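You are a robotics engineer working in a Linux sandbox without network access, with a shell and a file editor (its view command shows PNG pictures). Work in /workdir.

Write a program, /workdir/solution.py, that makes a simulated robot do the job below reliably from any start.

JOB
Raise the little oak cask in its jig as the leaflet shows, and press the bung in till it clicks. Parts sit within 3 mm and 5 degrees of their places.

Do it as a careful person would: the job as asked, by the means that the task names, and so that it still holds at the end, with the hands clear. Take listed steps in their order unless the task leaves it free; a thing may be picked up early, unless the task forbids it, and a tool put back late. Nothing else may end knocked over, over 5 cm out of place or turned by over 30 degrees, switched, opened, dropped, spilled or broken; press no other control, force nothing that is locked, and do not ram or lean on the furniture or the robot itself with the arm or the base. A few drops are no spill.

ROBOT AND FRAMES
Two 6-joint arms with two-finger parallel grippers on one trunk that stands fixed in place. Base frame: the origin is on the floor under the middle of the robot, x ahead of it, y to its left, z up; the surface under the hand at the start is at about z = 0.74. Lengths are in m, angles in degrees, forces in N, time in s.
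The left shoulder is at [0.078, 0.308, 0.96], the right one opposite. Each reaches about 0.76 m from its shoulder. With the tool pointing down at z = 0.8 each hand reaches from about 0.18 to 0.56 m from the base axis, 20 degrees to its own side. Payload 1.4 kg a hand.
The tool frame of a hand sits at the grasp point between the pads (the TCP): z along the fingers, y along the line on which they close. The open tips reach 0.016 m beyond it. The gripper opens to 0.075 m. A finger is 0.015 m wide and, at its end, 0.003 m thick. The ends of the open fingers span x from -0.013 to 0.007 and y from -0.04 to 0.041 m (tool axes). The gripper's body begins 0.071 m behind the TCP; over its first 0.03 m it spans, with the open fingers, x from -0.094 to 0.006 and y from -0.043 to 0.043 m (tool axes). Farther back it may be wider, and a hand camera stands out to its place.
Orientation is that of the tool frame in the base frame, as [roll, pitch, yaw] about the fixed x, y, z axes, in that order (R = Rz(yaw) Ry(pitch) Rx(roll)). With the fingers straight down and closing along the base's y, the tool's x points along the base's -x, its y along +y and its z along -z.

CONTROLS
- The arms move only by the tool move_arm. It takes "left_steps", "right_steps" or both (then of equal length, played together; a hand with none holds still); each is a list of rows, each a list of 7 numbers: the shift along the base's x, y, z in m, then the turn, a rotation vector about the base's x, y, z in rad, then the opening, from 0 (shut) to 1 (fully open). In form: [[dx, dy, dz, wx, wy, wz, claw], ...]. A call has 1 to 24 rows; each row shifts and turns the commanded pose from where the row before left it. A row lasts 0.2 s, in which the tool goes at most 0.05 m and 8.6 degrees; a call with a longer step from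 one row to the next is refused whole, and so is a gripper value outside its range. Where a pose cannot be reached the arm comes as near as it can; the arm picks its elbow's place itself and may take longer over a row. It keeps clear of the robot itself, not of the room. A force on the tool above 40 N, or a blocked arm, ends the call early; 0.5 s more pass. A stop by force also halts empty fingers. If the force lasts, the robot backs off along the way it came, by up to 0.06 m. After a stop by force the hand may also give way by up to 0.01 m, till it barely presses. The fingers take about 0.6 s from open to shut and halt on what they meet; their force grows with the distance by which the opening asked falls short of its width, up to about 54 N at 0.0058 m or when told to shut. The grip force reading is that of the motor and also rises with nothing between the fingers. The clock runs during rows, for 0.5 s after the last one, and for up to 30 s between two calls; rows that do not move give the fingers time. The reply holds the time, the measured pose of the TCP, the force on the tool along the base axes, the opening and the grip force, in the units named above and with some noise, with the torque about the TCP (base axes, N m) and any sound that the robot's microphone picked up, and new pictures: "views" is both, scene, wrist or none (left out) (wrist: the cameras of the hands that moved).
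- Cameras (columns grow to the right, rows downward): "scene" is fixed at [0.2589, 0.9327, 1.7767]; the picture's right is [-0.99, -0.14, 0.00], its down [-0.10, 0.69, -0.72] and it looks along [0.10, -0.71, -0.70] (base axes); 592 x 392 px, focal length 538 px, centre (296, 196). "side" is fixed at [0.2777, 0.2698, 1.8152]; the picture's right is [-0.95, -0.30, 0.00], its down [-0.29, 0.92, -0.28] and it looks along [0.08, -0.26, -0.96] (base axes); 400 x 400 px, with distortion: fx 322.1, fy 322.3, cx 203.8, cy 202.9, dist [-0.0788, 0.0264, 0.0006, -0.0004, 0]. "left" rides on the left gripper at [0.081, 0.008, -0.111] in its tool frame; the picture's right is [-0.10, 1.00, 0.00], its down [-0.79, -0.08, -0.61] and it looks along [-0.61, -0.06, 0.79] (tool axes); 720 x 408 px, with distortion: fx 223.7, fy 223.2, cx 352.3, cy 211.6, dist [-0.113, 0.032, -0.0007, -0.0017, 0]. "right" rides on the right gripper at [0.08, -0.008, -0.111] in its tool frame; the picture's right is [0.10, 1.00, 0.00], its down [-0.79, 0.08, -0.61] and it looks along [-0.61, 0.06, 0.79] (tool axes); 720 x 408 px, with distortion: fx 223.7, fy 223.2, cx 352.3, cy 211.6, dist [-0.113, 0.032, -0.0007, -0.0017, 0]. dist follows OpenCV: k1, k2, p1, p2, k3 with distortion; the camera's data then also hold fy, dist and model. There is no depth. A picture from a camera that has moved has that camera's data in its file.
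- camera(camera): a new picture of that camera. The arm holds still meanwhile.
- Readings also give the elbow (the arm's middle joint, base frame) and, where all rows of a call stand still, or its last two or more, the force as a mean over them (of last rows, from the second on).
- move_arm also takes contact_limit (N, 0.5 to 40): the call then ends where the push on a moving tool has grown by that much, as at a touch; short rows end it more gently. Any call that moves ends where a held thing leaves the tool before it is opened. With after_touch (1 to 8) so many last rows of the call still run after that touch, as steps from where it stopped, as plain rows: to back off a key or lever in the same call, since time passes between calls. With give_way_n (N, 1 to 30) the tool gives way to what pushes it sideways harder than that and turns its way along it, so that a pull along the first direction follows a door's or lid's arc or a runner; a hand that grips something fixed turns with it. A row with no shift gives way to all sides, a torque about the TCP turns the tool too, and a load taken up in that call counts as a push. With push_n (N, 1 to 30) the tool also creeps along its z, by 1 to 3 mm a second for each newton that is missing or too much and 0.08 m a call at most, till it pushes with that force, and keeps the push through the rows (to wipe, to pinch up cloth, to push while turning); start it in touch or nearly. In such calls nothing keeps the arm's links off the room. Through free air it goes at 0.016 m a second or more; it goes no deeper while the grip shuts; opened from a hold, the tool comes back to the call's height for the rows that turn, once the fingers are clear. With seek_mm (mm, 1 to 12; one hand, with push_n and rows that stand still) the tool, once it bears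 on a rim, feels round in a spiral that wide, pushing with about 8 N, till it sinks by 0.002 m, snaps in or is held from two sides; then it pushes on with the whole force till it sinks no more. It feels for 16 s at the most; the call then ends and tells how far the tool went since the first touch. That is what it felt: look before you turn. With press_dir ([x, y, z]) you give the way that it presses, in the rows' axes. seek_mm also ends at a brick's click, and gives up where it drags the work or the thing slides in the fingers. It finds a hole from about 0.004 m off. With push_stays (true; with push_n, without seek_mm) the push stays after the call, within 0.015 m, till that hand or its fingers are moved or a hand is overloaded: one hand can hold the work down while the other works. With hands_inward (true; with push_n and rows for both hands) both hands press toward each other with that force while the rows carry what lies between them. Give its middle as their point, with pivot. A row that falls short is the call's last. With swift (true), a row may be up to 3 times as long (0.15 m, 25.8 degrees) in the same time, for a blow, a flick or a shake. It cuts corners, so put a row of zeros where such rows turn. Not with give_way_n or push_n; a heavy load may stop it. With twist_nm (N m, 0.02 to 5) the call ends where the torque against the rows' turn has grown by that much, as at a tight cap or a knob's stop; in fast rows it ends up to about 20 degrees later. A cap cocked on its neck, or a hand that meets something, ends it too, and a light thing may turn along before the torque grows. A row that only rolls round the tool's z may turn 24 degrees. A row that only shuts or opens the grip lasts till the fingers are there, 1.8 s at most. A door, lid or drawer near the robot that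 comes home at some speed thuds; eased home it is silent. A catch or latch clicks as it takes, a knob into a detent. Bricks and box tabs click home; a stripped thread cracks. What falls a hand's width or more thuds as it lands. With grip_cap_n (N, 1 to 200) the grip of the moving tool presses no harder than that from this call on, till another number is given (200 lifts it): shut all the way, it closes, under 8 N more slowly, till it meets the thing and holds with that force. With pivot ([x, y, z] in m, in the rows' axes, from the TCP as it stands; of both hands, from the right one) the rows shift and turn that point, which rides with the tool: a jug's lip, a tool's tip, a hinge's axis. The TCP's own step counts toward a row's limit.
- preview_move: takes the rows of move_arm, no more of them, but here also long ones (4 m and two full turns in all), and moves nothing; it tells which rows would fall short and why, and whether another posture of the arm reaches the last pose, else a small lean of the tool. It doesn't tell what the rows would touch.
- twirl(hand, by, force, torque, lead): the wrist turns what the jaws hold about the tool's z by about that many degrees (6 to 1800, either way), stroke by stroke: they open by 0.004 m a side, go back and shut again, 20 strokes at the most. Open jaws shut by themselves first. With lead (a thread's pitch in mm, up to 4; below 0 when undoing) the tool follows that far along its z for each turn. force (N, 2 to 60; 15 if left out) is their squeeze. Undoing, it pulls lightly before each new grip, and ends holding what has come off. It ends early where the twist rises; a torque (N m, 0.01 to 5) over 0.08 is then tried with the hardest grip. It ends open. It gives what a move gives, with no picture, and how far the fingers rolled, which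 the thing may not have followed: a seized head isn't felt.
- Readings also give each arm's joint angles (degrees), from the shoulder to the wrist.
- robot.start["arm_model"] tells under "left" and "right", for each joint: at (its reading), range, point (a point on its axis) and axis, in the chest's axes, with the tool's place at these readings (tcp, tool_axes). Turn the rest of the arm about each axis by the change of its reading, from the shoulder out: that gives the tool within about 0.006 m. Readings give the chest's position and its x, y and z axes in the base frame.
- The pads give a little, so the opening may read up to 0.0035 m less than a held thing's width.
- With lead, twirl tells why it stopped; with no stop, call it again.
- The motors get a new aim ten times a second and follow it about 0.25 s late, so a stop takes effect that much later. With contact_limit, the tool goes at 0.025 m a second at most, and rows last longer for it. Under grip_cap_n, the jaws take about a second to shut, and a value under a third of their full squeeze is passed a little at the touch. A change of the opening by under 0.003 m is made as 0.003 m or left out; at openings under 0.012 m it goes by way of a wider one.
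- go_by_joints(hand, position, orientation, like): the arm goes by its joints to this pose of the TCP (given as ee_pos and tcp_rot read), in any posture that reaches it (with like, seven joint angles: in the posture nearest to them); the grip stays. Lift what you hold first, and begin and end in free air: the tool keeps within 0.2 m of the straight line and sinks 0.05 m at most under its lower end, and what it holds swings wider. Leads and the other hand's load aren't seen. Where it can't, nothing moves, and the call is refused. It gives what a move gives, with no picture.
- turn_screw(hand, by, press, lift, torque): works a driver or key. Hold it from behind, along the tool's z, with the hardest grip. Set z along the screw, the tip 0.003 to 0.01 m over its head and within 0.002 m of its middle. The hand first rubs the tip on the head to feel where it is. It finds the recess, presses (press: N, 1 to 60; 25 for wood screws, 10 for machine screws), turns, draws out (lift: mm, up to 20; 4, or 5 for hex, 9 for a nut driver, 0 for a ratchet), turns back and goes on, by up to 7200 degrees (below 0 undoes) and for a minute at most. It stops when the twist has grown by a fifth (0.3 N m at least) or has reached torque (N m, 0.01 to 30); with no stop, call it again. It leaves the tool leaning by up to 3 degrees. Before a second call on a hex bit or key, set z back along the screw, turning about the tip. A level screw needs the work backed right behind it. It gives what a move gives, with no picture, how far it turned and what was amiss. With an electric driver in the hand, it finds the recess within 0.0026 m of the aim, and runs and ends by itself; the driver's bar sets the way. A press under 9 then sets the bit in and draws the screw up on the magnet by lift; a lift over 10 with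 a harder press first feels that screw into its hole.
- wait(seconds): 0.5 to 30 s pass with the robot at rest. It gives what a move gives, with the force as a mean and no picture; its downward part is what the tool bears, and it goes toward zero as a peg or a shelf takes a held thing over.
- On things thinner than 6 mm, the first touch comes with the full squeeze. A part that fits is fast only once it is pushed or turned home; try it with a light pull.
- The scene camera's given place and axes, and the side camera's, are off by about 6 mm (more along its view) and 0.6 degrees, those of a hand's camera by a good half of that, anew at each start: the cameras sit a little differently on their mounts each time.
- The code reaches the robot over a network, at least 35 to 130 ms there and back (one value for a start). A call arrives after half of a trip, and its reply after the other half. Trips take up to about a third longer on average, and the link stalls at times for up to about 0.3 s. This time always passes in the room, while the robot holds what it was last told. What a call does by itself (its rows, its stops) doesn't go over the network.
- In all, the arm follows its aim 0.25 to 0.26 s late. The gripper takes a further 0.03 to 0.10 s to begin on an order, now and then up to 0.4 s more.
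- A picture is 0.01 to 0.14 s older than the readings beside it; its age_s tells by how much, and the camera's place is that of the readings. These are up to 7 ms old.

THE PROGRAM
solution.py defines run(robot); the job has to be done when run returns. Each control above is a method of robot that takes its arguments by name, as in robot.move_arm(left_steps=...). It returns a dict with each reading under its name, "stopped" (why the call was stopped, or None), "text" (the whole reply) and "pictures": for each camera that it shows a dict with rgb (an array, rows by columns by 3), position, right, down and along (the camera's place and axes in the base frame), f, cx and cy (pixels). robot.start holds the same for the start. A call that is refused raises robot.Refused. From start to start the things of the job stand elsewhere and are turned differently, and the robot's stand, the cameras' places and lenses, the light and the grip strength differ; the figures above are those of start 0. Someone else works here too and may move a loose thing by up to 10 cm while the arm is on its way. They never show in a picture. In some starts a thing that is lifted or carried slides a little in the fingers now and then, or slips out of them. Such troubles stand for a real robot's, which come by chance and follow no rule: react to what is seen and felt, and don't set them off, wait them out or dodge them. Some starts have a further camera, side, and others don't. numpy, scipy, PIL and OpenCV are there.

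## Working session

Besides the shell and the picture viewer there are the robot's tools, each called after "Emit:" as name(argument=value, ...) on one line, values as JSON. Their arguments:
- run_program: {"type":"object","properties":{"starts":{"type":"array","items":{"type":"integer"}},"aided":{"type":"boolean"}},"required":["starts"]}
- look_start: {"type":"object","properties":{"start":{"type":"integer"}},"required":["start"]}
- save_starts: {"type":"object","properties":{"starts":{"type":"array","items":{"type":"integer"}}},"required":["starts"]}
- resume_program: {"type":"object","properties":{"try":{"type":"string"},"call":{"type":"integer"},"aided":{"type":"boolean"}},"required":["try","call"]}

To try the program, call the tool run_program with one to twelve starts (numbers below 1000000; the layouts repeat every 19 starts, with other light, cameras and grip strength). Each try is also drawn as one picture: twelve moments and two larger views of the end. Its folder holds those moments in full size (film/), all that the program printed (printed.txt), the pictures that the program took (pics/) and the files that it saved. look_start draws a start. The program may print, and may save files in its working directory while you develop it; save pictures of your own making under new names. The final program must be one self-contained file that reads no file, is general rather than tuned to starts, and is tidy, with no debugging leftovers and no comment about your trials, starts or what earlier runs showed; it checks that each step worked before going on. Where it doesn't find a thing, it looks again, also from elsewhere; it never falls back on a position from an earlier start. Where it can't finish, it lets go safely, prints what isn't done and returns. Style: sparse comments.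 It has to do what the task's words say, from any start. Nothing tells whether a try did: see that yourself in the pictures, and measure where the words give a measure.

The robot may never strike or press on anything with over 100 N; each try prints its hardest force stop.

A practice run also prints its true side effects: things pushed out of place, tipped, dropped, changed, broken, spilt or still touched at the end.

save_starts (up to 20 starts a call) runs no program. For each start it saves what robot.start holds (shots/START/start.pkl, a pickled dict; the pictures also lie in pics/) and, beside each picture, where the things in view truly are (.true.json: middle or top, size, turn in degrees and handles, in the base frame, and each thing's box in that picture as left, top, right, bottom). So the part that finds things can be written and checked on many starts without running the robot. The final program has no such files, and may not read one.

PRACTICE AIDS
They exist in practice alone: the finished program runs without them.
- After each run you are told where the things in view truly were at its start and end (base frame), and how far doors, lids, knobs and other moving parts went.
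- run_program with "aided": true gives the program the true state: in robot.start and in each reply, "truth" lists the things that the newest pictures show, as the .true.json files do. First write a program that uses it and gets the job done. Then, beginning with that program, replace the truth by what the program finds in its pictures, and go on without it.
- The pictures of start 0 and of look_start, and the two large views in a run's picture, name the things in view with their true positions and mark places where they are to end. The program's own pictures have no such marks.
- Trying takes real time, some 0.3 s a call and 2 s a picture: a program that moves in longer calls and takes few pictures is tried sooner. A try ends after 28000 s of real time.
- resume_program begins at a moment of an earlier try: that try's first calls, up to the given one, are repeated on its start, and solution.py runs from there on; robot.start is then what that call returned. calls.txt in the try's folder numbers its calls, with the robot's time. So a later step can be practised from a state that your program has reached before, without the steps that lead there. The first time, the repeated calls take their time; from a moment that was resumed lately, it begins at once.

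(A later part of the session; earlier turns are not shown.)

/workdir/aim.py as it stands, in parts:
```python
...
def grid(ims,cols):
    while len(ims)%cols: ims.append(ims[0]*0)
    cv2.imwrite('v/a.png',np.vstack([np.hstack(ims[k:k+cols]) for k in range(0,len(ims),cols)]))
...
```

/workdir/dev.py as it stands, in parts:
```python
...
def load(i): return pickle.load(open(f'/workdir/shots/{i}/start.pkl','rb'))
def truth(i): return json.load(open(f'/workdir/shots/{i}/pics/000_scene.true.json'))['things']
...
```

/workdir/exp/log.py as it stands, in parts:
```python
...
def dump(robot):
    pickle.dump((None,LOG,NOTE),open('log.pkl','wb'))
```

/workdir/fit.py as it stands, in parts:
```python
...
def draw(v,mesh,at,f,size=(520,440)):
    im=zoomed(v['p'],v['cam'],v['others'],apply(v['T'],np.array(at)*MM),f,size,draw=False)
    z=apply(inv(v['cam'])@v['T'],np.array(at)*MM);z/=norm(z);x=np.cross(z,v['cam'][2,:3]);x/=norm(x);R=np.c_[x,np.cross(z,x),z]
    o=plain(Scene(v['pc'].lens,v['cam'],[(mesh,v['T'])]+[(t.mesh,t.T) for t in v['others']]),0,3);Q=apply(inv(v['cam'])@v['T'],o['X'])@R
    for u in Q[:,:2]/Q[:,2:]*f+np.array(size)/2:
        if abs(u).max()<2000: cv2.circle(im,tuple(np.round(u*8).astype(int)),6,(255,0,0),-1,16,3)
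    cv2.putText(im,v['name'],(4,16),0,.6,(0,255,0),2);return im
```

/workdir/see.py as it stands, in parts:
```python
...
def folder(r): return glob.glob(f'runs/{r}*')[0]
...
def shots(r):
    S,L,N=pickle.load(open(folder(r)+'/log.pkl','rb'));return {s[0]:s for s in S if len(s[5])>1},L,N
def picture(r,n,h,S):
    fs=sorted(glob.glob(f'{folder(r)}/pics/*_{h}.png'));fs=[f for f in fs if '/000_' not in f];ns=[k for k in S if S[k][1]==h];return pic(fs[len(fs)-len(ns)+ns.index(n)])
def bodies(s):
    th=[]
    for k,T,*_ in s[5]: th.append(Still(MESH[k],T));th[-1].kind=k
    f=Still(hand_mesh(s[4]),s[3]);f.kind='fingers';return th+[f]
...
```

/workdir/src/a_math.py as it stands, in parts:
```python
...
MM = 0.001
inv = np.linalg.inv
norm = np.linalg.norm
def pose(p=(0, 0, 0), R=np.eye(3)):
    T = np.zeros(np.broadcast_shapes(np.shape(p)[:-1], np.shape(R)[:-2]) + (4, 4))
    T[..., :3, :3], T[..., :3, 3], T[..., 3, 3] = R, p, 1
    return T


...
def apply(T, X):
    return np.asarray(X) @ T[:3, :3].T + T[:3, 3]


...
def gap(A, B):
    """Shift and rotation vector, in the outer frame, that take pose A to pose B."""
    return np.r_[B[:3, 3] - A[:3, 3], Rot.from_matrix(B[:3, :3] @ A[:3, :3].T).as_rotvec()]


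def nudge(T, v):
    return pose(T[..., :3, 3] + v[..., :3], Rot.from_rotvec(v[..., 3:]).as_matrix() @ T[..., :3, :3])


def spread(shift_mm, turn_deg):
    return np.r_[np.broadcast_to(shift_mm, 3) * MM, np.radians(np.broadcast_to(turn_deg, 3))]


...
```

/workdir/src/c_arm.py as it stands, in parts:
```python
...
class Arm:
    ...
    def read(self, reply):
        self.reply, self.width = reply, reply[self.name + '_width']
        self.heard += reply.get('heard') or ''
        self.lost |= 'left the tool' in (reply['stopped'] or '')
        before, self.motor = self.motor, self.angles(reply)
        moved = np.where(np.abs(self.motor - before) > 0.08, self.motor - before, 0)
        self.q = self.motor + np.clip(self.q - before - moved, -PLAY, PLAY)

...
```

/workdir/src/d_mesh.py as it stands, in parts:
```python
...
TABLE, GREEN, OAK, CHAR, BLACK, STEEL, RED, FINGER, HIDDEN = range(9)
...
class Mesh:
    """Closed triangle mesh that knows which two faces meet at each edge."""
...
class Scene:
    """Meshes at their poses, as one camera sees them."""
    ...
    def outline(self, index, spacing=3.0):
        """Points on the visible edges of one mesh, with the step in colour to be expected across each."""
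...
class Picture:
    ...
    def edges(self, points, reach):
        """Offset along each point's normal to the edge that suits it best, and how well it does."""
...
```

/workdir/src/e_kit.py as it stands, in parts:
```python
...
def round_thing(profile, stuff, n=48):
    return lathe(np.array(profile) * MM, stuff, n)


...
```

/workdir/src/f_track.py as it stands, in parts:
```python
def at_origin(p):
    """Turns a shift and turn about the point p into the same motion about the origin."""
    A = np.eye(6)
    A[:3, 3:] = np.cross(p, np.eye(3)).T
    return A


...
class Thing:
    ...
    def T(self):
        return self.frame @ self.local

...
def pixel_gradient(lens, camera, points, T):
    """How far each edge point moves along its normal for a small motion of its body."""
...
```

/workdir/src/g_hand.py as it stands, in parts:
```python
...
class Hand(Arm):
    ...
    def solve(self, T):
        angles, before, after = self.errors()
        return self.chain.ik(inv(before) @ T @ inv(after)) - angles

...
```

```bash
cd /workdir && export OMP_NUM_THREADS=1 && python3 - <<'E'
s=open('see.py').read()
a=s.index('def picture(');b=s.index('def bodies')
s=s[:a]+'''def picture(r,n,h,S=None):
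    fs=sorted(glob.glob(f'{folder(r)}/pics/*_{h}.png'),key=lambda f:int(os.path.basename(f).split('_')[0]))[1:];ns=[k for k in S if S[k][1]==h];return pic(fs[len(fs)-len(ns)+ns.index(n)])
def true(L,n,base=0):
    t=L[n-1-base][1].get('truth') or [];return t['things'] if isinstance(t,dict) else t
MID={'stave':(.004,0,.07),'bung':(0,0,.014),'head':(0,0,.0145),'bottom':(0,0,.017),'small hoop':(0,0,.008),'large hoop':(0,0,.007)}
def error(L,s,t):
    c=apply(t[1],MID[t[0]]);m=[x for x in true(L,s[0]) if t[0] in x['name']]
    if not m: return np.full(3,np.nan),None
    x=min(m,key=lambda x:norm(c-x['centre']));return (c-x['centre'])*1000,x
'''+s[b:]
open('see.py','w').write(s)
E
cat > bias.py <<'E'
from see import *
print([x for x in truth(0) if 'bung' in x['name'] or 'head' in x['name']])
for d in sorted(glob.glob('runs/02[2-9]_*')):
    r=d[5:]
    if sys.argv[1:] and r[:3] not in sys.argv[1:]: continue
    S,L,N=pickle.load(open(d+'/log.pkl','rb'));S={s[0]:s for s in S if len(s[5])>1}
    for n in [x[0] for x in N if x[1]=='stair' and x[2] in(14,22,20) and any(t[4] and t[0]=='bung' for t in S[max(k for k in S if k<=x[0])][5])][:2]:
        s=S[max(k for k in S if k<=n)];b=next(t for t in s[5] if t[0]=='bung');h=next(t for t in s[5] if t[0]=='head')
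        eb,eh=error(L,s,b)[0],error(L,s,h)[0];ray=b[1][:3,3]-s[2][:3,3];dist=norm(ray);ray/=dist
        print(r,n,'bung',eb.round(1),'head',eh.round(1),'rel',(eb-eh).round(1),'along %.1f'%((eb-eh)@ray),'dist %.0f'%(dist*1000),'seen %.2f %.2f'%(b[2],h[2]))
E
python3 bias.py
```

```text
[{'name': 'cask head', 'centre': [0.413, -0.118, 0.754], 'size': [0.105, 0.105, 0.029], 'yaw': -84.0, 'tilt': 0, 'foot_top_z': [0.74, 0.769], 'box': [275, 180, 313, 205]}, {'name': 'bung', 'centre': [0.482, -0.475, 0.754], 'size': [0.028, 0.028, 0.028], 'yaw': -58.0, 'tilt': 0, 'foot_top_z': [0.74, 0.768], 'box': [284, 110, 292, 120]}]
022_start0 65 bung [ 3.2  5.9 -1.5] head [1.8 4.8 0.7] rel [ 1.3  1.1 -2.2] along 2.7 dist 164 seen 0.82 0.92
022_start1 83 bung [-3.1 -0.4 -1.8] head [-5.5 -1.3  0.6] rel [ 2.4  0.9 -2.4] along 3.5 dist 174 seen 0.92 0.80
022_start10 97 bung [ 0.8 -8.   0.5] head [ 0.2 -7.9  0.7] rel [ 0.6 -0.1 -0.2] along 0.5 dist 155 seen 0.76 0.92
022_start10 125 bung [ 0.4 -7.4  0.3] head [-1.1 -8.2  0.5] rel [ 1.5  0.8 -0.2] along 1.7 dist 155 seen 0.64 0.93
022_start2 65 bung [-5.4  3.2  1. ] head [-5.8  2.2  0.7] rel [0.4 1.  0.3] along 0.7 dist 151 seen 0.77 0.76
022_start4 78 bung [ 2.4  1.  -1.8] head [-1.2 -0.4  0.7] rel [ 3.6  1.4 -2.5] along 4.5 dist 161 seen 0.87 0.83
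022_start6 101 bung [-2.4 -3.4 -0.5] head [-4.9 -4.4  0.7] rel [ 2.5  1.1 -1.2] along 2.9 dist 165 seen 0.86 0.83
022_start6 131 bung [-3.  -3.3 -1.3] head [-6.5 -5.3  1.3] rel [ 3.5  1.9 -2.6] along 4.7 dist 166 seen 0.72 0.90
022_start8 87 bung [-2.1 -4.7 -1.3] head [-4.5 -6.   0.7] rel [ 2.5  1.3 -2. ] along 3.4 dist 165 seen 0.91 0.84
022_start9 72 bung [ 3.5  2.4 -1.5] head [1.4 1.2 0.6] rel [ 2.1  1.1 -2.1] along 3.2 dist 165 seen 0.94 0.79
023_start0 67 bung [ 3.3  4.4 -1.5] head [1.3 3.5 0.7] rel [ 2.   0.9 -2.2] along 3.1 dist 165 seen 0.99 0.94
023_start0 74 bung [ 2.8  4.8 -1.5] head [1.3 3.7 0.8] rel [ 1.5  1.1 -2.2] along 2.9 dist 165 seen 0.81 0.88
023_start1 104 bung [-3.4  0.9 -1.7] head [-4.9  0.   0.6] rel [ 1.5  0.9 -2.3] along 2.8 dist 166 seen 0.91 0.76
023_start1 114 bung [-3.   1.3 -1.6] head [-4.9  0.2  0.7] rel [ 2.   1.1 -2.3] along 3.2 dist 166 seen 0.86 0.78
023_start4 68 bung [ 2.3  0.3 -1.8] head [-1.1 -2.2  2.7] rel [ 3.4  2.5 -4.5] along 6.1 dist 159 seen 0.97 0.85
023_start4 80 bung [ 2.3  0.1 -2.2] head [-1.1 -2.1  2.2] rel [ 3.4  2.2 -4.5] along 5.9 dist 158 seen 0.85 0.87
023_start6 79 bung [-2.6 -2.1 -1.4] head [-5.4 -4.   2.3] rel [ 2.8  1.9 -3.7] along 4.9 dist 170 seen 0.90 0.88
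023_start6 83 bung [-2.7 -2.1 -1.1] head [-5.2 -4.   2.1] rel [ 2.5  1.9 -3.2] along 4.4 dist 170 seen 0.92 0.88
023_start9 67 bung [ 3.5  2.8 -2.4] head [1.7 1.2 0.6] rel [ 1.8  1.6 -3.1] along 3.8 dist 165 seen 0.88 0.81
023_start9 70 bung [ 3.7  2.4 -1.6] head [1.6 1.3 0.7] rel [ 2.1  1.1 -2.3] along 3.3 dist 165 seen 0.86 0.76
024_start15 764 bung [-1.  -2.1 -2.4] head [-4.  -4.  -0.4] rel [ 3.1  1.9 -2. ] along 4.1 dist 162 seen 0.96 0.92
024_start15 770 bung [-1.6 -1.9 -2.9] head [-4.1 -4.  -0.4] rel [ 2.6  2.2 -2.5] along 4.2 dist 163 seen 0.90 0.94
024_start4 798 bung [ 2.9  2.4 -2.9] head [-1.2  0.9 -0.3] rel [ 4.1  1.5 -2.6] along 5.0 dist 155 seen 0.97 0.92
024_start4 815 bung [ 2.   2.5 -3.3] head [-1.2  0.7 -0.3] rel [ 3.2  1.8 -2.9] along 4.7 dist 154 seen 0.99 0.90
024_start6 803 bung [-1.8 -2.  -2.5] head [-4.5 -4.1 -0.4] rel [ 2.7  2.1 -2.2] along 4.0 dist 167 seen 0.96 0.95
024_start6 815 bung [-2.  -1.8 -2.5] head [-4.6 -4.1 -0.3] rel [ 2.6  2.2 -2.2] along 4.1 dist 167 seen 0.86 0.96
```

```bash
cd /workdir && cat fit.py fit2.py | head -90; cat src/d_mesh.py
```

```text
# shape fit: free pose per (picture, thing), shared dimensions
from see import *
import inspect,textwrap
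src=open('src/d_mesh.py').read();a=src.index('    def outline');b=src.index("        beside = out['uv']")
exec(textwrap.dedent(src[a:b]).replace('def outline','def plain')+"    out['rim']=(self.front[index][mesh.EF[out['edge']]]).sum(1)==1\n    return select(out,self.stuff[self.cast(self.lens.rays(out['uv']))[1]]!=HIDDEN)\n")
def peaks(pc,o,reach):
    off=np.arange(-reach-1,reach+1.01,.25);n=o['normal'][:,None];uv=o['uv'][:,None]+n*off[:,None]
    v=sum(sample(pc.rgb,uv+n[...,::-1]*[s,-s]) for s in(-1,0,1))/3;g=norm(v[:,4:]-v[:,:-4],axis=2);x=off[2:-2]
    m=(g[:,1:-1]>=g[:,:-2])&(g[:,1:-1]>g[:,2:]);k=(m*np.sqrt(g[:,1:-1])*np.exp(-(x[1:-1]/reach)**2)).argmax(1)+1;i=np.arange(len(k))
    top=g[i,k];w=np.clip(g-.6*top[:,None],0,None)*(abs(x-x[k][:,None])<1.1)
    return (w*x).sum(1)/(w.sum(1)+1e-9),top*m[i,k-1]
def views(kind,runs,dmax,seen=.5,every=1):
    out=[]
    for r in runs:
        S,L,N=shots(r);shown={n[0] for n in N if n[1]=='view'};last=None
        for n,s in S.items():
            for i,t in enumerate(s[5]):
                if t[0]==kind and norm(t[1][:3,3]-s[2][:3,3])<dmax and t[2]>seen and t[3]>60:
                    rel=inv(s[2])@t[1]
                    if any(norm(gap(rel,v['rel'])[:3])<.02 for v in out): continue
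                    p=picture(r,n,s[1],S);th=bodies(s);v=dict(name=f'{r}:{n}',p=p,pc=Picture(p),cam=s[2],T=t[1],rel=rel,others=th[:i]+th[i+1:])
                    if n in shown:
                        est=Filter();cam=Cam(est,s[2],spread(4,1));x=Thing(est,kind,t[1],spread(1,1));align(est,cam,v['pc'],[x],v['others'],rough=True);v['cam'],v['T']=cam.camera(),x.T;v['shown']=1
                    out.append(v)
    return out[::every]
def fit(build,P,free,V,reaches=(3,2.5,2,1.5,1.5)):
    P0=dict(P)
    for reach in reaches:
        pcs=[build(P)]+[build({**P,k:P[k]+.01}) for k in free];mesh=Mesh(*pcs[0]);Vs=[np.vstack([p[0] for p in pc]) for pc in pcs];data=[]
        for v in V:
            L=v['pc'].lens;sc=Scene(L,v['cam'],[(mesh,v['T'])]+[(t.mesh,t.T) for t in v['others']]);o=plain(sc,0,2.5)
            G=pixel_gradient(L,v['cam'],o,v['T'])[0];d,h=peaks(v['pc'],o,reach*(2 if v.get('shown') and reach>2 else 1));e=mesh.E[o['edge']]
            Jg=np.stack([(((W[e[:,0]]*(1-o['t'])+W[e[:,1]]*o['t'])-o['X'])@v['T'][:3,:3].T*G[:,:3]).sum(1)/.01 for W in Vs[1:]],1)
            data.append((G@at_origin(v['T'][:3,3]),Jg,d,np.clip((h-1.5)/8,0,1)*np.where(o['rim'],1,.6)));v['o'],v['d'],v['h']=o,d,h
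        dg=np.zeros(len(free));dp=[np.zeros(6)]*len(V)
        for it in range(6):
            H=np.eye(len(free))/1.5**2;b=np.array([P0[k]-P[k] for k in free])/1.5**2;keep=[];rs=[]
            for (Jp,Jg,d,w),x in zip(data,dp):
                r=d-Jp@x-Jg@dg;W=w/(1+(r/(reach*.25 if it else reach))**2)**2/3;rs.append(r[w>.5])
                A=inv(Jp.T@(Jp*W[:,None])+np.diag(1/spread(2,2)**2));B=Jp.T@(Jg*W[:,None]);a=Jp.T@(W*d)
                H+=Jg.T@(Jg*W[:,None])-B.T@A@B;b+=Jg.T@(W*d)-B.T@A@a;keep.append((A,B,a))
            dg=np.linalg.solve(H,b);dp=[A@(a-B@dg) for A,B,a in keep]
        for k,x in zip(free,dg): P[k]+=x
        for v,x in zip(V,dp): v['T']=nudge(v['T'],x)
    print(len(V),'views, med',np.median(abs(np.concatenate(rs))).round(2),' '.join(f'{k}={P[k]:.2f}({s:.2f})' for k,s in zip(free,np.sqrt(np.diag(inv(H))))))
    return mesh
def draw(v,mesh,at,f,size=(520,440)):
    im=zoomed(v['p'],v['cam'],v['others'],apply(v['T'],np.array(at)*MM),f,size,draw=False)
    z=apply(inv(v['cam'])@v['T'],np.array(at)*MM);z/=norm(z);x=np.cross(z,v['cam'][2,:3]);x/=norm(x);R=np.c_[x,np.cross(z,x),z]
    o=plain(Scene(v['pc'].lens,v['cam'],[(mesh,v['T'])]+[(t.mesh,t.T) for t in v['others']]),0,3);Q=apply(inv(v['cam'])@v['T'],o['X'])@R
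    for u in Q[:,:2]/Q[:,2:]*f+np.array(size)/2:
        if abs(u).max()<2000: cv2.circle(im,tuple(np.round(u*8).astype(int)),6,(255,0,0),-1,16,3)
    cv2.putText(im,v['name'],(4,16),0,.6,(0,255,0),2);return im
from fit import *
R=['016','012','013','015','014'];ims=[]
near=lambda V:sorted(V,key=lambda v:norm(v['rel'][:3,3]))
def b(P):
    post=[(P['po'],0),(P['po'],P['pt']),(P['r4'],P['pt']),(P['r3'],P['z3']),(P['r3'],P['zl']),(P['r2'],P['zl']),(P['r2'],P['z2']),(P['r1'],P['z1']),(P['r1'],0)]
    posts=[moved(prism(post,(-P['w'],P['w']),GREEN),pose(R=turn('z',a))) for a in range(45,360,90)]
    return [round_thing([(0.1,-P['rd']),(P['rr'],-P['rd']),(P['rt'],0),(78,0),(78,-P['h']),(0.1,-P['h'])],GREEN,64)]+posts
V=views('jig',R,.3,.4);P=dict(po=73,pt=46,r4=64,r3=60,z3=40,zl=36,r2=57.7,z2=12,r1=55,z1=6,w=6,rd=4,rr=15.5,rt=16.5,h=15.5)
m=fit(b,P,list(P),V);print([v['name'] for v in near(V)[:10]])
ims+=[draw(v,m,(0,0,10),500) for v in near(V) if v['name'][:3]=='012'][:2]
V=views('bung',R,.22,.4);P=dict(r0=9,r1=11,z1=8,z2=15,r2=14,c=1,h=28)
m=fit(lambda P:[round_thing([(0.1,0),(P['r0'],0),(P['r1'],P['z1']),(P['r1'],P['z2']),(P['r2'],P['z2']),(P['r2'],P['h']-P['c']),(P['r2']-P['c'],P['h']),(0.1,P['h'])],RED,24)],P,list(P),V)
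ims+=[draw(v,m,(0,0,14),1500) for v in near(V)[:1]]
for kind,n in(('long rack',5),('short rack',4)):
    V=views(kind,R,.3,.4);P=dict(w=18.8,s=9,h=49,f=8,l=n*28+3.4)
    m=fit(lambda P:[prism([(-P['w'],0),(P['w'],0),(P['w'],P['h']),(P['s'],P['h']),(P['s'],P['f']),(-P['s'],P['f']),(-P['s'],P['h']),(-P['w'],P['h'])],np.linspace(-P['l'],P['l'],2*n),GREEN)],P,list(P),V)
    ims+=[draw(v,m,(0,0,30),400) for v in near(V)[:1]]
grid(ims,3)
TABLE_Z = 0.74
TABLE, GREEN, OAK, CHAR, BLACK, STEEL, RED, FINGER, HIDDEN = range(9)
# Log colour of each material against the table's, and how much darker its upright faces are.
COLOUR = np.array([(0, 0, 0), (-0.76, -0.44, -0.38), (-0.04, -0.16, -0.3), (-1.0, -1.05, -1.1), (-1.02, -1.04, -1.04),
                   (-0.07, 0.04, 0.26), (-0.18, -0.8, -0.72), (-1.1, -1.1, -1.1), (0, 0, 0)])
SHADE = np.outer([0, 0.34, 0.5, 0.2, 0.39, 0.53, 0.55, 0, 0], [0.85, 0.95, 1.25])
BACKDROPS = np.array([(0, 0, 0), (0, 0, 0), (0.1, 0.2, 0.4), (-0.85, -0.8, -0.6), (-0.85, -0.8, -0.6)])
CONTRAST = np.array([(1, 1, 1), (8, -8, 0), (3, 3, -6)])


class Mesh:
    """Closed triangle mesh that knows which two faces meet at each edge."""

    def __init__(self, *pieces, creases=True):
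        starts = np.cumsum([0] + [len(p[0]) for p in pieces])
        self.V = np.vstack([p[0] for p in pieces])
        self.F = np.vstack([p[1] + s for p, s in zip(pieces, starts)])
        self.stuff = np.concatenate([p[2] for p in pieces])
        a, b, c = self.V[self.F.T]
        n = np.cross(b - a, c - a)
        self.N = n / (norm(n, axis=1)[:, None] + 1e-15)
        faces = {}
        for i, f in enumerate(self.F.tolist()):
            for k in range(3):
                faces.setdefault(tuple(sorted((f[k], f[k - 1]))), []).append(i)
        faces = {e: f for e, f in faces.items() if len(f) == 2}
        self.E, self.EF = np.array(list(faces)), np.array(list(faces.values()))
        sharp, border = np.einsum('ij,ij->i', *self.N[self.EF.T]) < 0.85, np.ptp(self.stuff[self.EF], axis=1) > 0
        self.drawn = border | (sharp & creases)
        a, b = self.V[self.E[sharp | border].T]
        dots = np.vstack([a + (b - a) * t for t in np.linspace(0, 1, 13)])
        dots = dots[np.argsort(-dots[:, 2], kind='stable')]
        self.dots = dots[np.unique((dots / 0.006).round(), axis=0, return_index=True)[1]]


def ears(outline):
    """Triangles that fill a flat, possibly concave outline."""
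    P = outline - outline.mean(0)
    normal = np.cross(P, np.roll(P, -1, 0)).sum(0)
    left, out = list(range(len(P))), []

    def area(a, b, c):
        return np.cross(P[b] - P[a], P[c] - P[a]) @ normal

    while len(left) > 3:
        corners = [(left[i - 2], left[i - 1], left[i]) for i in range(len(left))]
        free = [(a, b, c) for a, b, c in corners if area(a, b, c) > 1e-16 and not any(
            min(area(a, b, k), area(b, c, k), area(c, a, k)) > -1e-16 for k in left if k not in (a, b, c))]
        out.append(min(free or corners, key=lambda t: norm(P[t[0]] - P[t[2]])))
        left.remove(out[-1][1])
    return out + [tuple(left)]


def loft(rings, stuff, ring=False):
    """Skin over a stack of outlines, closed into a ring or by a cap at both ends."""
    rings = np.array(rings, float)
    n, m = rings.shape[:2]
    stuff = np.broadcast_to(stuff, m)
    F, S = [], []
    for i in range(n if ring else n - 1):
        for k in range(m):
            a, b = i * m + k, i * m + (k + 1) % m
            c, d = (i + 1) % n * m + (k + 1) % m, (i + 1) % n * m + k
            F += [(a, b, c), (a, c, d)]
            S += [stuff[k]] * 2
    if not ring:
        for a, b, c in ears(rings[0]):
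            F += [(a, c, b), tuple((n - 1) * m + np.array([a, b, c]))]
            S += [stuff[0]] * 2
    V, F = rings.reshape(-1, 3), np.array(F)
    if np.linalg.det(V[F] - V.mean(0)).sum() < 0:
        F = F[:, ::-1]
    return V, F, np.array(S)


def lathe(profile, stuff, n=48):
    a = np.arange(n) * 2 * np.pi / n
    return loft([[(r * np.cos(t), r * np.sin(t), z) for r, z in profile] for t in a], stuff, ring=True)


def moved(piece, T):
    return apply(T, piece[0]), piece[1], piece[2]


class Lens:
    def __init__(self, pic):
        self.f = np.array([pic['f'], pic.get('fy', pic['f'])])
        self.c = np.array([pic['cx'], pic['cy']])
        self.k = np.array(pic.get('dist', [0] * 5), float)
        self.size = np.array(pic['rgb'].shape[1::-1])

    def pixels(self, X):
        z = np.maximum(X[..., 2], 1e-3)
        x, y = X[..., 0] / z, X[..., 1] / z
        k1, k2, p1, p2, k3 = self.k
        r = x * x + y * y
        g = 1 + r * (k1 + r * (k2 + r * k3))
        return np.stack([x * g + 2 * p1 * x * y + p2 * (r + 2 * x * x),
                         y * g + 2 * p2 * x * y + p1 * (r + 2 * y * y)], -1) * self.f + self.c

    def rays(self, uv):
        uv = np.array(uv, float).reshape(-1, 1, 2)
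        K = np.array([[self.f[0], 0, self.c[0]], [0, self.f[1], self.c[1]], [0, 0, 1]])
        n = cv2.undistortPointsIter(uv, K, self.k, None, None, (1, 25, 0)) if len(uv) else uv
        return np.c_[n.reshape(-1, 2), np.ones(len(n))]

    def inside(self, uv, margin):
        return np.all((uv > margin) & (uv < self.size - 1 - margin), -1)


def camera_pose(pic):
    axes = np.array([pic['right'], pic['down'], pic['along']], float).T
    return pose(pic['position'], Rot.from_matrix(axes).as_matrix())


class Scene:
    """Meshes at their poses, as one camera sees them."""

    def __init__(self, lens, camera, placed):
        self.lens, self.camera, self.placed, self.front = lens, camera, [], []
        faces = []
        for i, (mesh, T) in enumerate(placed):
            C = inv(camera) @ T
            front = np.einsum('ij,ij->i', mesh.N, inv(C)[:3, 3] - mesh.V[mesh.F[:, 0]]) > 0
            P = apply(C, mesh.V)[mesh.F]
            keep = front & (P[..., 2].min(1) > 0.008) & (np.abs(np.linalg.det(P)) > 1e-15)
            faces.append((P[keep], mesh.stuff[keep], mesh.N[keep] @ T[2, :3], np.full(keep.sum(), i)))
            self.placed.append((mesh, C))
            self.front.append(front)
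        P, stuff, up, owner = map(np.concatenate, zip(*faces))
        self.stuff, self.up, self.owner = np.r_[stuff, TABLE], np.r_[up, 1], np.r_[owner, -1]
        flat = (P[..., :2] / P[..., 2:]).astype('f4')
        self.low, self.high = flat.min(1), flat.max(1)
        self.solve = inv(P.transpose(0, 2, 1))

    def cast(self, rays):
        """Depth at which each ray (z = 1) first meets a face, and that face; -1 is the background."""
        depth, face = np.full(len(rays), np.inf), np.full(len(rays), -1)
        order = np.argsort(rays[:, 0])
        for part in np.array_split(order, len(order) // 150 + 1) if len(order) else []:
            xy = rays[part, :2].astype('f4')
            near = np.flatnonzero(((self.high >= xy.min(0)) & (self.low <= xy.max(0))).all(1))
            (x, y), lo, hi = xy.T[:, :, None], self.low[near], self.high[near]
            i, j = np.nonzero((x >= lo[:, 0]) & (x <= hi[:, 0]) & (y >= lo[:, 1]) & (y <= hi[:, 1]))
            i, j = part[i], near[j]
            w = np.einsum('nij,nj->ni', self.solve[j], rays[i])
            hit = w.min(1) >= 0
            z = 1 / w[hit].sum(1)
            far_first = np.argsort(-z)
            i = i[hit][far_first]
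            depth[i], face[i] = z[far_first], j[hit][far_first]
        return depth, face

    def outline(self, index, spacing=3.0):
        """Points on the visible edges of one mesh, with the step in colour to be expected across each."""
        mesh, C = self.placed[index]
        front = self.front[index][mesh.EF]
        edges = np.flatnonzero((front[:, 0] != front[:, 1]) | (front.all(1) & mesh.drawn))
        ends = apply(C, mesh.V[mesh.E[edges]])
        uv = self.lens.pixels(ends)
        ok = (ends[..., 2].min(1) > 0.015) & self.lens.inside(uv, -80).all(1)
        edges, uv = edges[ok], uv[ok]
        length = np.r_[0, np.cumsum(norm(uv[:, 1] - uv[:, 0], axis=1))]
        at = np.arange(spacing / 2, length[-1], spacing)
        k = np.searchsorted(length, at) - 1
        edge, t = edges[k], ((at - length[k]) / (length[k + 1] - length[k]))[:, None]
        a, b = mesh.V[mesh.E[edge].T]
        X = a + (b - a) * t
        P = apply(C, X)
        uv = self.lens.pixels(P)
        d = self.lens.pixels(apply(C, X + (b - a) * 0.01)) - uv
        normal = d[:, ::-1] * [1, -1] / (norm(d, axis=1)[:, None] + 1e-12)
        ok = self.lens.inside(uv, 4)
        ok[ok] = self.cast(P[ok] / P[ok, 2:])[0] > P[ok, 2] - 4e-4
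        rise = apply(self.camera, P)[:, 2] - self.camera[2, 3]
        high = self.camera[2, 3] + rise - TABLE_Z > -0.07 * rise / norm(P, axis=1)
        out = select(dict(X=X, uv=uv, normal=normal, high=high, edge=edge, t=t), ok)
        beside = out['uv'][:, None] + out['normal'][:, None] * np.array([[-2.6], [-0.7], [0.7], [2.6]])
        face = self.cast(self.lens.rays(beside))[1].reshape(-1, 4)
        stuff = self.stuff[face]
        shade = SHADE[stuff] * (np.maximum(self.up[face], -0.2)[..., None] - 1)
        backdrop = ((stuff == TABLE) & out['high'][:, None])[..., None]
        colours = np.array([COLOUR[stuff] + shade * dim + backdrop * behind
                            for dim, behind in zip((1, 0.2, 0.6, 1, 0.2), BACKDROPS)])
        steps = np.einsum('k,vnkc->nvc', [-0.8, -0.2, 0.2, 0.8], colours)
        share = np.einsum('nkc,nc->nk', np.diff(colours[0], axis=1), steps[:, 0])
        rival = np.abs(share[:, ::2]).max(1)
        steps = steps @ CONTRAST.T
        out['step'], out['lone'], out['border'] = steps[:, 0], share[:, 1] > 2 * rival, stuff[:, 1] != stuff[:, 2]
        mirrored = steps[:, :1] * np.where((stuff == BLACK).any(1)[:, None, None], (1, 0, 0), 1)
        steps = np.concatenate([steps, mirrored], 1)
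        out['steps'] = np.where(norm(steps, axis=2, keepdims=True) > 0.7, steps, steps[:, :1])
        clear = (share[:, 1] > 0.8 * rival) & (norm(out['step'], axis=1) > 0.7)
        return select(out, clear & (stuff != HIDDEN).all(1))


def select(points, keep):
    return {k: v[keep] for k, v in points.items()}


def sample(image, uv):
    uv = uv.astype('f4')
    return cv2.remap(image, uv[..., 0], uv[..., 1], cv2.INTER_LINEAR, borderMode=cv2.BORDER_REPLICATE)


def likeness(seen, expected):
    """How well steps in colour match the expected ones, from 0 to 1."""
    size = norm(expected, axis=-1)
    along = (seen * expected).sum(-1) / size
    astray = np.sqrt(np.maximum((seen * seen).sum(-1) - along ** 2, 0))
    return np.clip((along - 0.6 * astray) / (0.6 * size), 0, 1)


class Picture:
    def __init__(self, pic):
        self.lens = Lens(pic)
        self.rgb = cv2.GaussianBlur(pic['rgb'].astype('f4'), (0, 0), 0.6)
        self.tone = np.log(self.rgb + 12) @ CONTRAST.T.astype('f4')

    def edges(self, points, reach):
        """Offset along each point's normal to the edge that suits it best, and how well it does."""
        offsets = np.arange(-np.ceil(reach) - 2, np.ceil(reach) + 2.1, 0.5)
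        n = points['normal'][:, None]
        uv = points['uv'][:, None] + n * offsets[:, None]
        rgb = sum(sample(self.rgb, uv + n[..., ::-1] * [s, -s]) for s in (-1, 0, 1)) / 3
        tone = np.log(rgb + 12) @ CONTRAST.T
        suits = likeness((tone[:, 8:] - tone[:, :-8])[:, None], points['steps'][:, :, None]).max(1)
        slope = rgb[:, 2:] - rgb[:, :-2]
        step = rgb[:, 8:] - rgb[:, :-8]
        step /= norm(step, axis=2, keepdims=True) + 1e-6
        a, b, c = ((slope[:, k:slope.shape[1] - 6 + k] * step).sum(2) for k in (2, 3, 4))
        merit = ((b >= a) & (b > c)) * suits * np.sqrt(np.maximum(b, 0)) * np.exp(-(offsets[4:-4] / reach) ** 2)
        k = np.arange(len(merit)), merit.argmax(1)
        fine = 0.25 * (a[k] - c[k]) / np.minimum(a[k] - 2 * b[k] + c[k], -1e-6)
        return offsets[4:-4][k[1]] + np.clip(fine, -0.5, 0.5), suits[k] * (merit[k] > 0)
```

```bash
cd /workdir && export OMP_NUM_THREADS=1 && cat > fit3.py <<'E'
from fit import *
V=[]
for d in sorted(glob.glob('runs/02[2-4]_*')):
    r=d[5:];S,L,N=shots(r);k=0
    for n,s in S.items():
        b=[i for i,t in enumerate(s[5]) if t[0]=='bung' and t[4] and t[2]>.6];h=[t for t in s[5] if t[0]=='head' and t[2]>.75 and t[3]>60]
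        if b and h and k<3:
            t=s[5][b[0]];eb,x=error(L,s,t);eh=error(L,s,h[0])[0]
            if x and x['tilt']<4 and norm(eb-eh)<7 and 'views' in L[n-1][0]:
                try: p=picture(r,n,s[1],S)
                except Exception as e: continue
                th=bodies(s);T=pose(-(eb-eh)*MM)@t[1];k+=1
                V.append(dict(name=f'{r}:{n}',p=p,pc=Picture(p),cam=s[2],T=T,T0=T,others=th[:b[0]]+th[b[0]+1:]))
print(len(V))
def build(P): return [round_thing([(0.1,0),(P['r0'],0),(P['r1'],P['z1']),(P['r1'],P['z2']),(P['r2']-P['u'],P['z2']),(P['r2'],P['z2']+1.5),(P['r2'],P['h']-P['c']),(P['r2']-P['d'],P['h']),(0.1,P['h'])],RED,24)]
P=dict(r0=8.5,r1=11.2,z1=8,z2=15,r2=13.9,c=1.5,d=1.5,h=28,u=.3);free=[k for k in P if k!='h'];P0=dict(P)
for reach in (2.5,2,1.5,1.5,1.5):
    pcs=[build(P)]+[build({**P,k:P[k]+.01}) for k in free];mesh=Mesh(*pcs[0],creases=False);Vs=[np.vstack([p[0] for p in pc]) for pc in pcs];data=[]
    for v in V:
        L=v['pc'].lens;sc=Scene(L,v['cam'],[(mesh,v['T'])]+[(t.mesh,t.T) for t in v['others']]);o=sc.outline(0,2)
        G=pixel_gradient(L,v['cam'],o,v['T'])[0];d,h=v['pc'].edges(o,reach);e=mesh.E[o['edge']]
        Jg=np.stack([(((W[e[:,0]]*(1-o['t'])+W[e[:,1]]*o['t'])-o['X'])@v['T'][:3,:3].T*G[:,:3]).sum(1)/.01 for W in Vs[1:]],1)
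        data.append((G@at_origin(apply(v['T'],(0,0,.014))),Jg,d,h,gap(v['T']@pose((0,0,.014)),v['T0']@pose((0,0,.014)))))
    dg=np.zeros(len(free));dp=[np.zeros(6)]*len(V);Pr=np.diag(1/spread(.5,1.5)**2)
    for it in range(6):
        H=np.eye(len(free))/1.5**2;b=np.array([P0[k]-P[k] for k in free])/1.5**2;keep=[];rs=[]
        for (Jp,Jg,d,w,g),x in zip(data,dp):
            r=d-Jp@x-Jg@dg;W=w/(1+(r/(reach*.3 if it else reach))**2)**2*3;rs.append(r[w>.5])
            A=inv(Jp.T@(Jp*W[:,None])+Pr);B=Jp.T@(Jg*W[:,None]);a=Jp.T@(W*d)+Pr@g
            H+=Jg.T@(Jg*W[:,None])-B.T@A@B;b+=Jg.T@(W*d)-B.T@A@a;keep.append((A,B,a))
        dg=np.linalg.solve(H,b);dp=[A@(a-B@dg) for A,B,a in keep]
    for k,x in zip(free,dg): P[k]+=x
    for v,x in zip(V,dp): v['T']=nudge(v['T']@pose((0,0,.014)),x)@pose((0,0,-.014))
    print(len(V),'med',np.median(abs(np.concatenate(rs))).round(2),' '.join(f'{k}={P[k]:.2f}({s:.2f})' for k,s in zip(free,np.sqrt(np.diag(inv(H))))))
grid([draw(v,mesh,(0,0,14),1500,(480,440)) for v in V[::len(V)//6][:6]],3)
pickle.dump(V,open('v3.pkl','wb'))
E
python3 fit3.py
```

```text
48
48 med 0.23 r0=8.64(0.05) r1=10.54(0.05) z1=6.70(0.20) z2=14.15(0.12) r2=13.63(0.02) c=2.05(0.09) d=2.27(0.08) u=0.09(0.06)
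48 med 0.21 r0=8.64(0.05) r1=10.34(0.04) z1=5.49(0.22) z2=14.07(0.09) r2=13.60(0.02) c=2.06(0.07) d=2.32(0.08) u=0.00(0.05)
48 med 0.21 r0=8.60(0.05) r1=10.30(0.04) z1=5.02(0.20) z2=14.07(0.10) r2=13.61(0.02) c=2.02(0.08) d=2.31(0.09) u=0.02(0.05)
48 med 0.21 r0=8.56(0.05) r1=10.30(0.03) z1=4.79(0.18) z2=14.09(0.10) r2=13.60(0.02) c=1.99(0.08) d=2.29(0.09) u=0.01(0.05)
48 med 0.2 r0=8.54(0.05) r1=10.27(0.03) z1=4.71(0.17) z2=14.09(0.10) r2=13.60(0.02) c=1.98(0.08) d=2.28(0.09) u=0.01(0.05)
```

View /workdir/v/a.png

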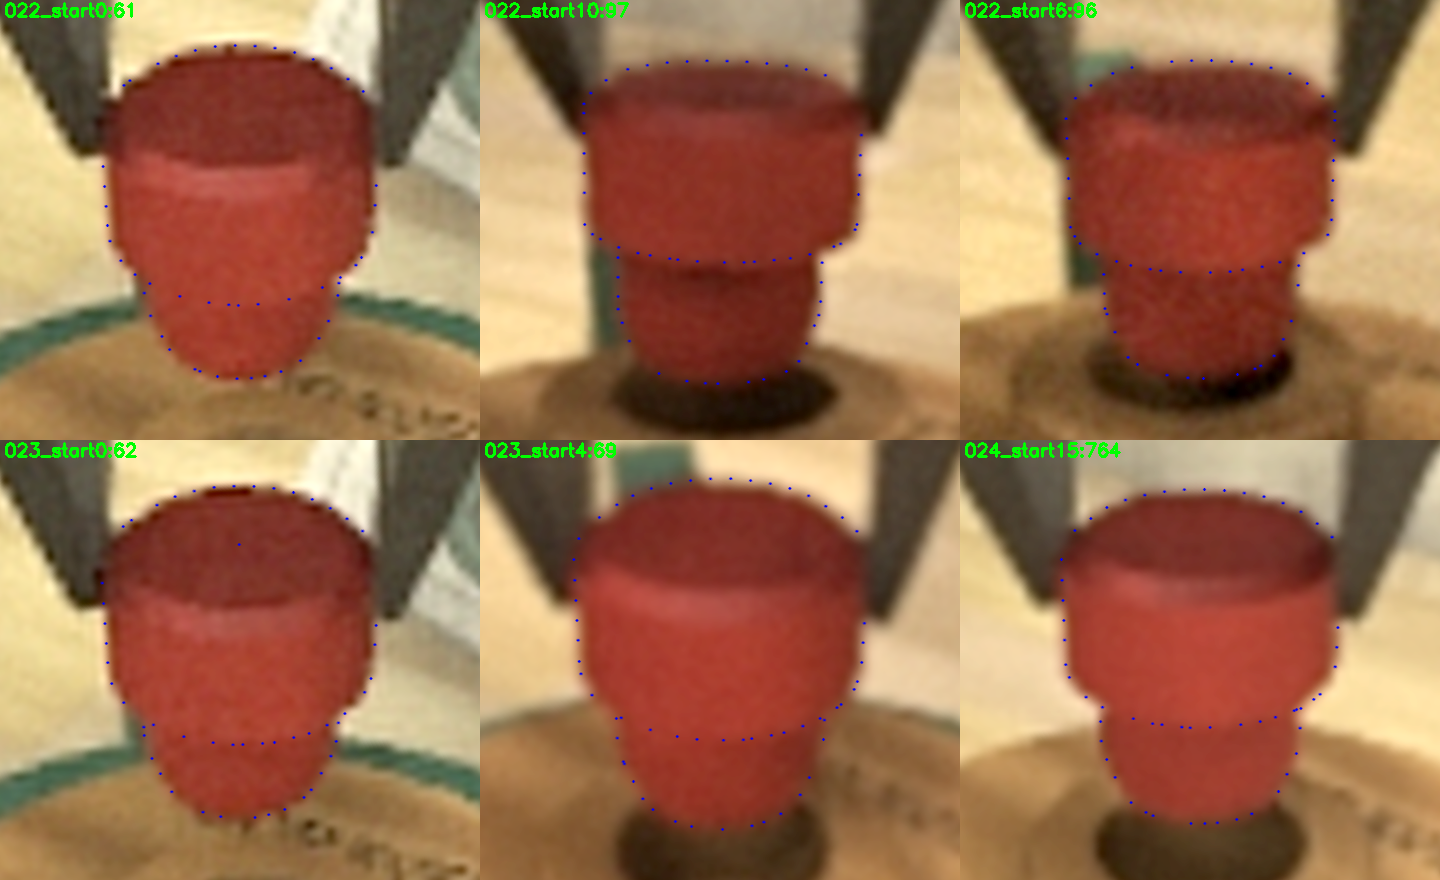

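```bash
cd /workdir && ls && wc -l src/*.py && cat go.sh mk.py
```

```text
aim.py
aims.py
ba.py
ba0.py
ba1.pkl
ba1.py
ba2.pkl
ba2.py
bah.pkl
bah.py
base.py
bias.py
c1.txt
c2.txt
cal2.py
cal_1.pkl
cal_12.pkl
cal_14.pkl
cal_2.pkl
cal_3.pkl
cal_9.pkl
calib.py
calib0.py
colour.pkl
d2.py
d3.py
d4.py
d5.py
d6.py
d7.pkl
d7.py
d8.py
dev.py
dyn.pkl
dyn.py
exp
fake.py
fit.py
fit1.py
fit2.py
fit3.py
geo.py
go.sh
lib.py
mk.py
mon.sh
mon.txt
mont.py
pics
plot.py
poses.pkl
press.py
rect.py
runs
see.py
shots
shots.py
showv.py
slips.py
solution.py
src
src_old1
src_old2
src_old3
start0
t1.py
t10.py
t11.py
t12.py
t2.py
t3.py
t4.py
t5.py
t6.py
t7.py
t8.py
t9.py
tapstat.py
v
v3.pkl
vis.py
world.py
z2.py
zoom.py
zv.py
   67 src/a_math.py
   66 src/b_chain.py
  126 src/c_arm.py
  235 src/d_mesh.py
   73 src/e_kit.py
  190 src/f_track.py
  111 src/g_hand.py
   52 src/h_room.py
  132 src/i_bench.py
  136 src/j_move.py
  150 src/k_grip.py
  339 src/l_job.py
 1677 total
#!/bin/bash
# go.sh [UNTIL] [run step]
python3 mk.py abcdefghijklmnopq exp/devrun.py
[ -n "$1" ] && sed -i "s/UNTIL=99/UNTIL=$1/" solution.py
[ -n "$2" ] && sed -i "s/RESUME=None/RESUME=('$2',$3)/" solution.py && grep "STEP $3\b" runs/$2/notes.txt
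python3 -c "import ast;ast.parse(open('solution.py').read())"
import sys,glob
# mk.py letters extra files...
fs=[f for f in sorted(glob.glob('src/*.py')) if f[4] in sys.argv[1]]+sys.argv[2:]
open('solution.py','w').write('\n\n'.join(open(f).read() for f in fs))
```

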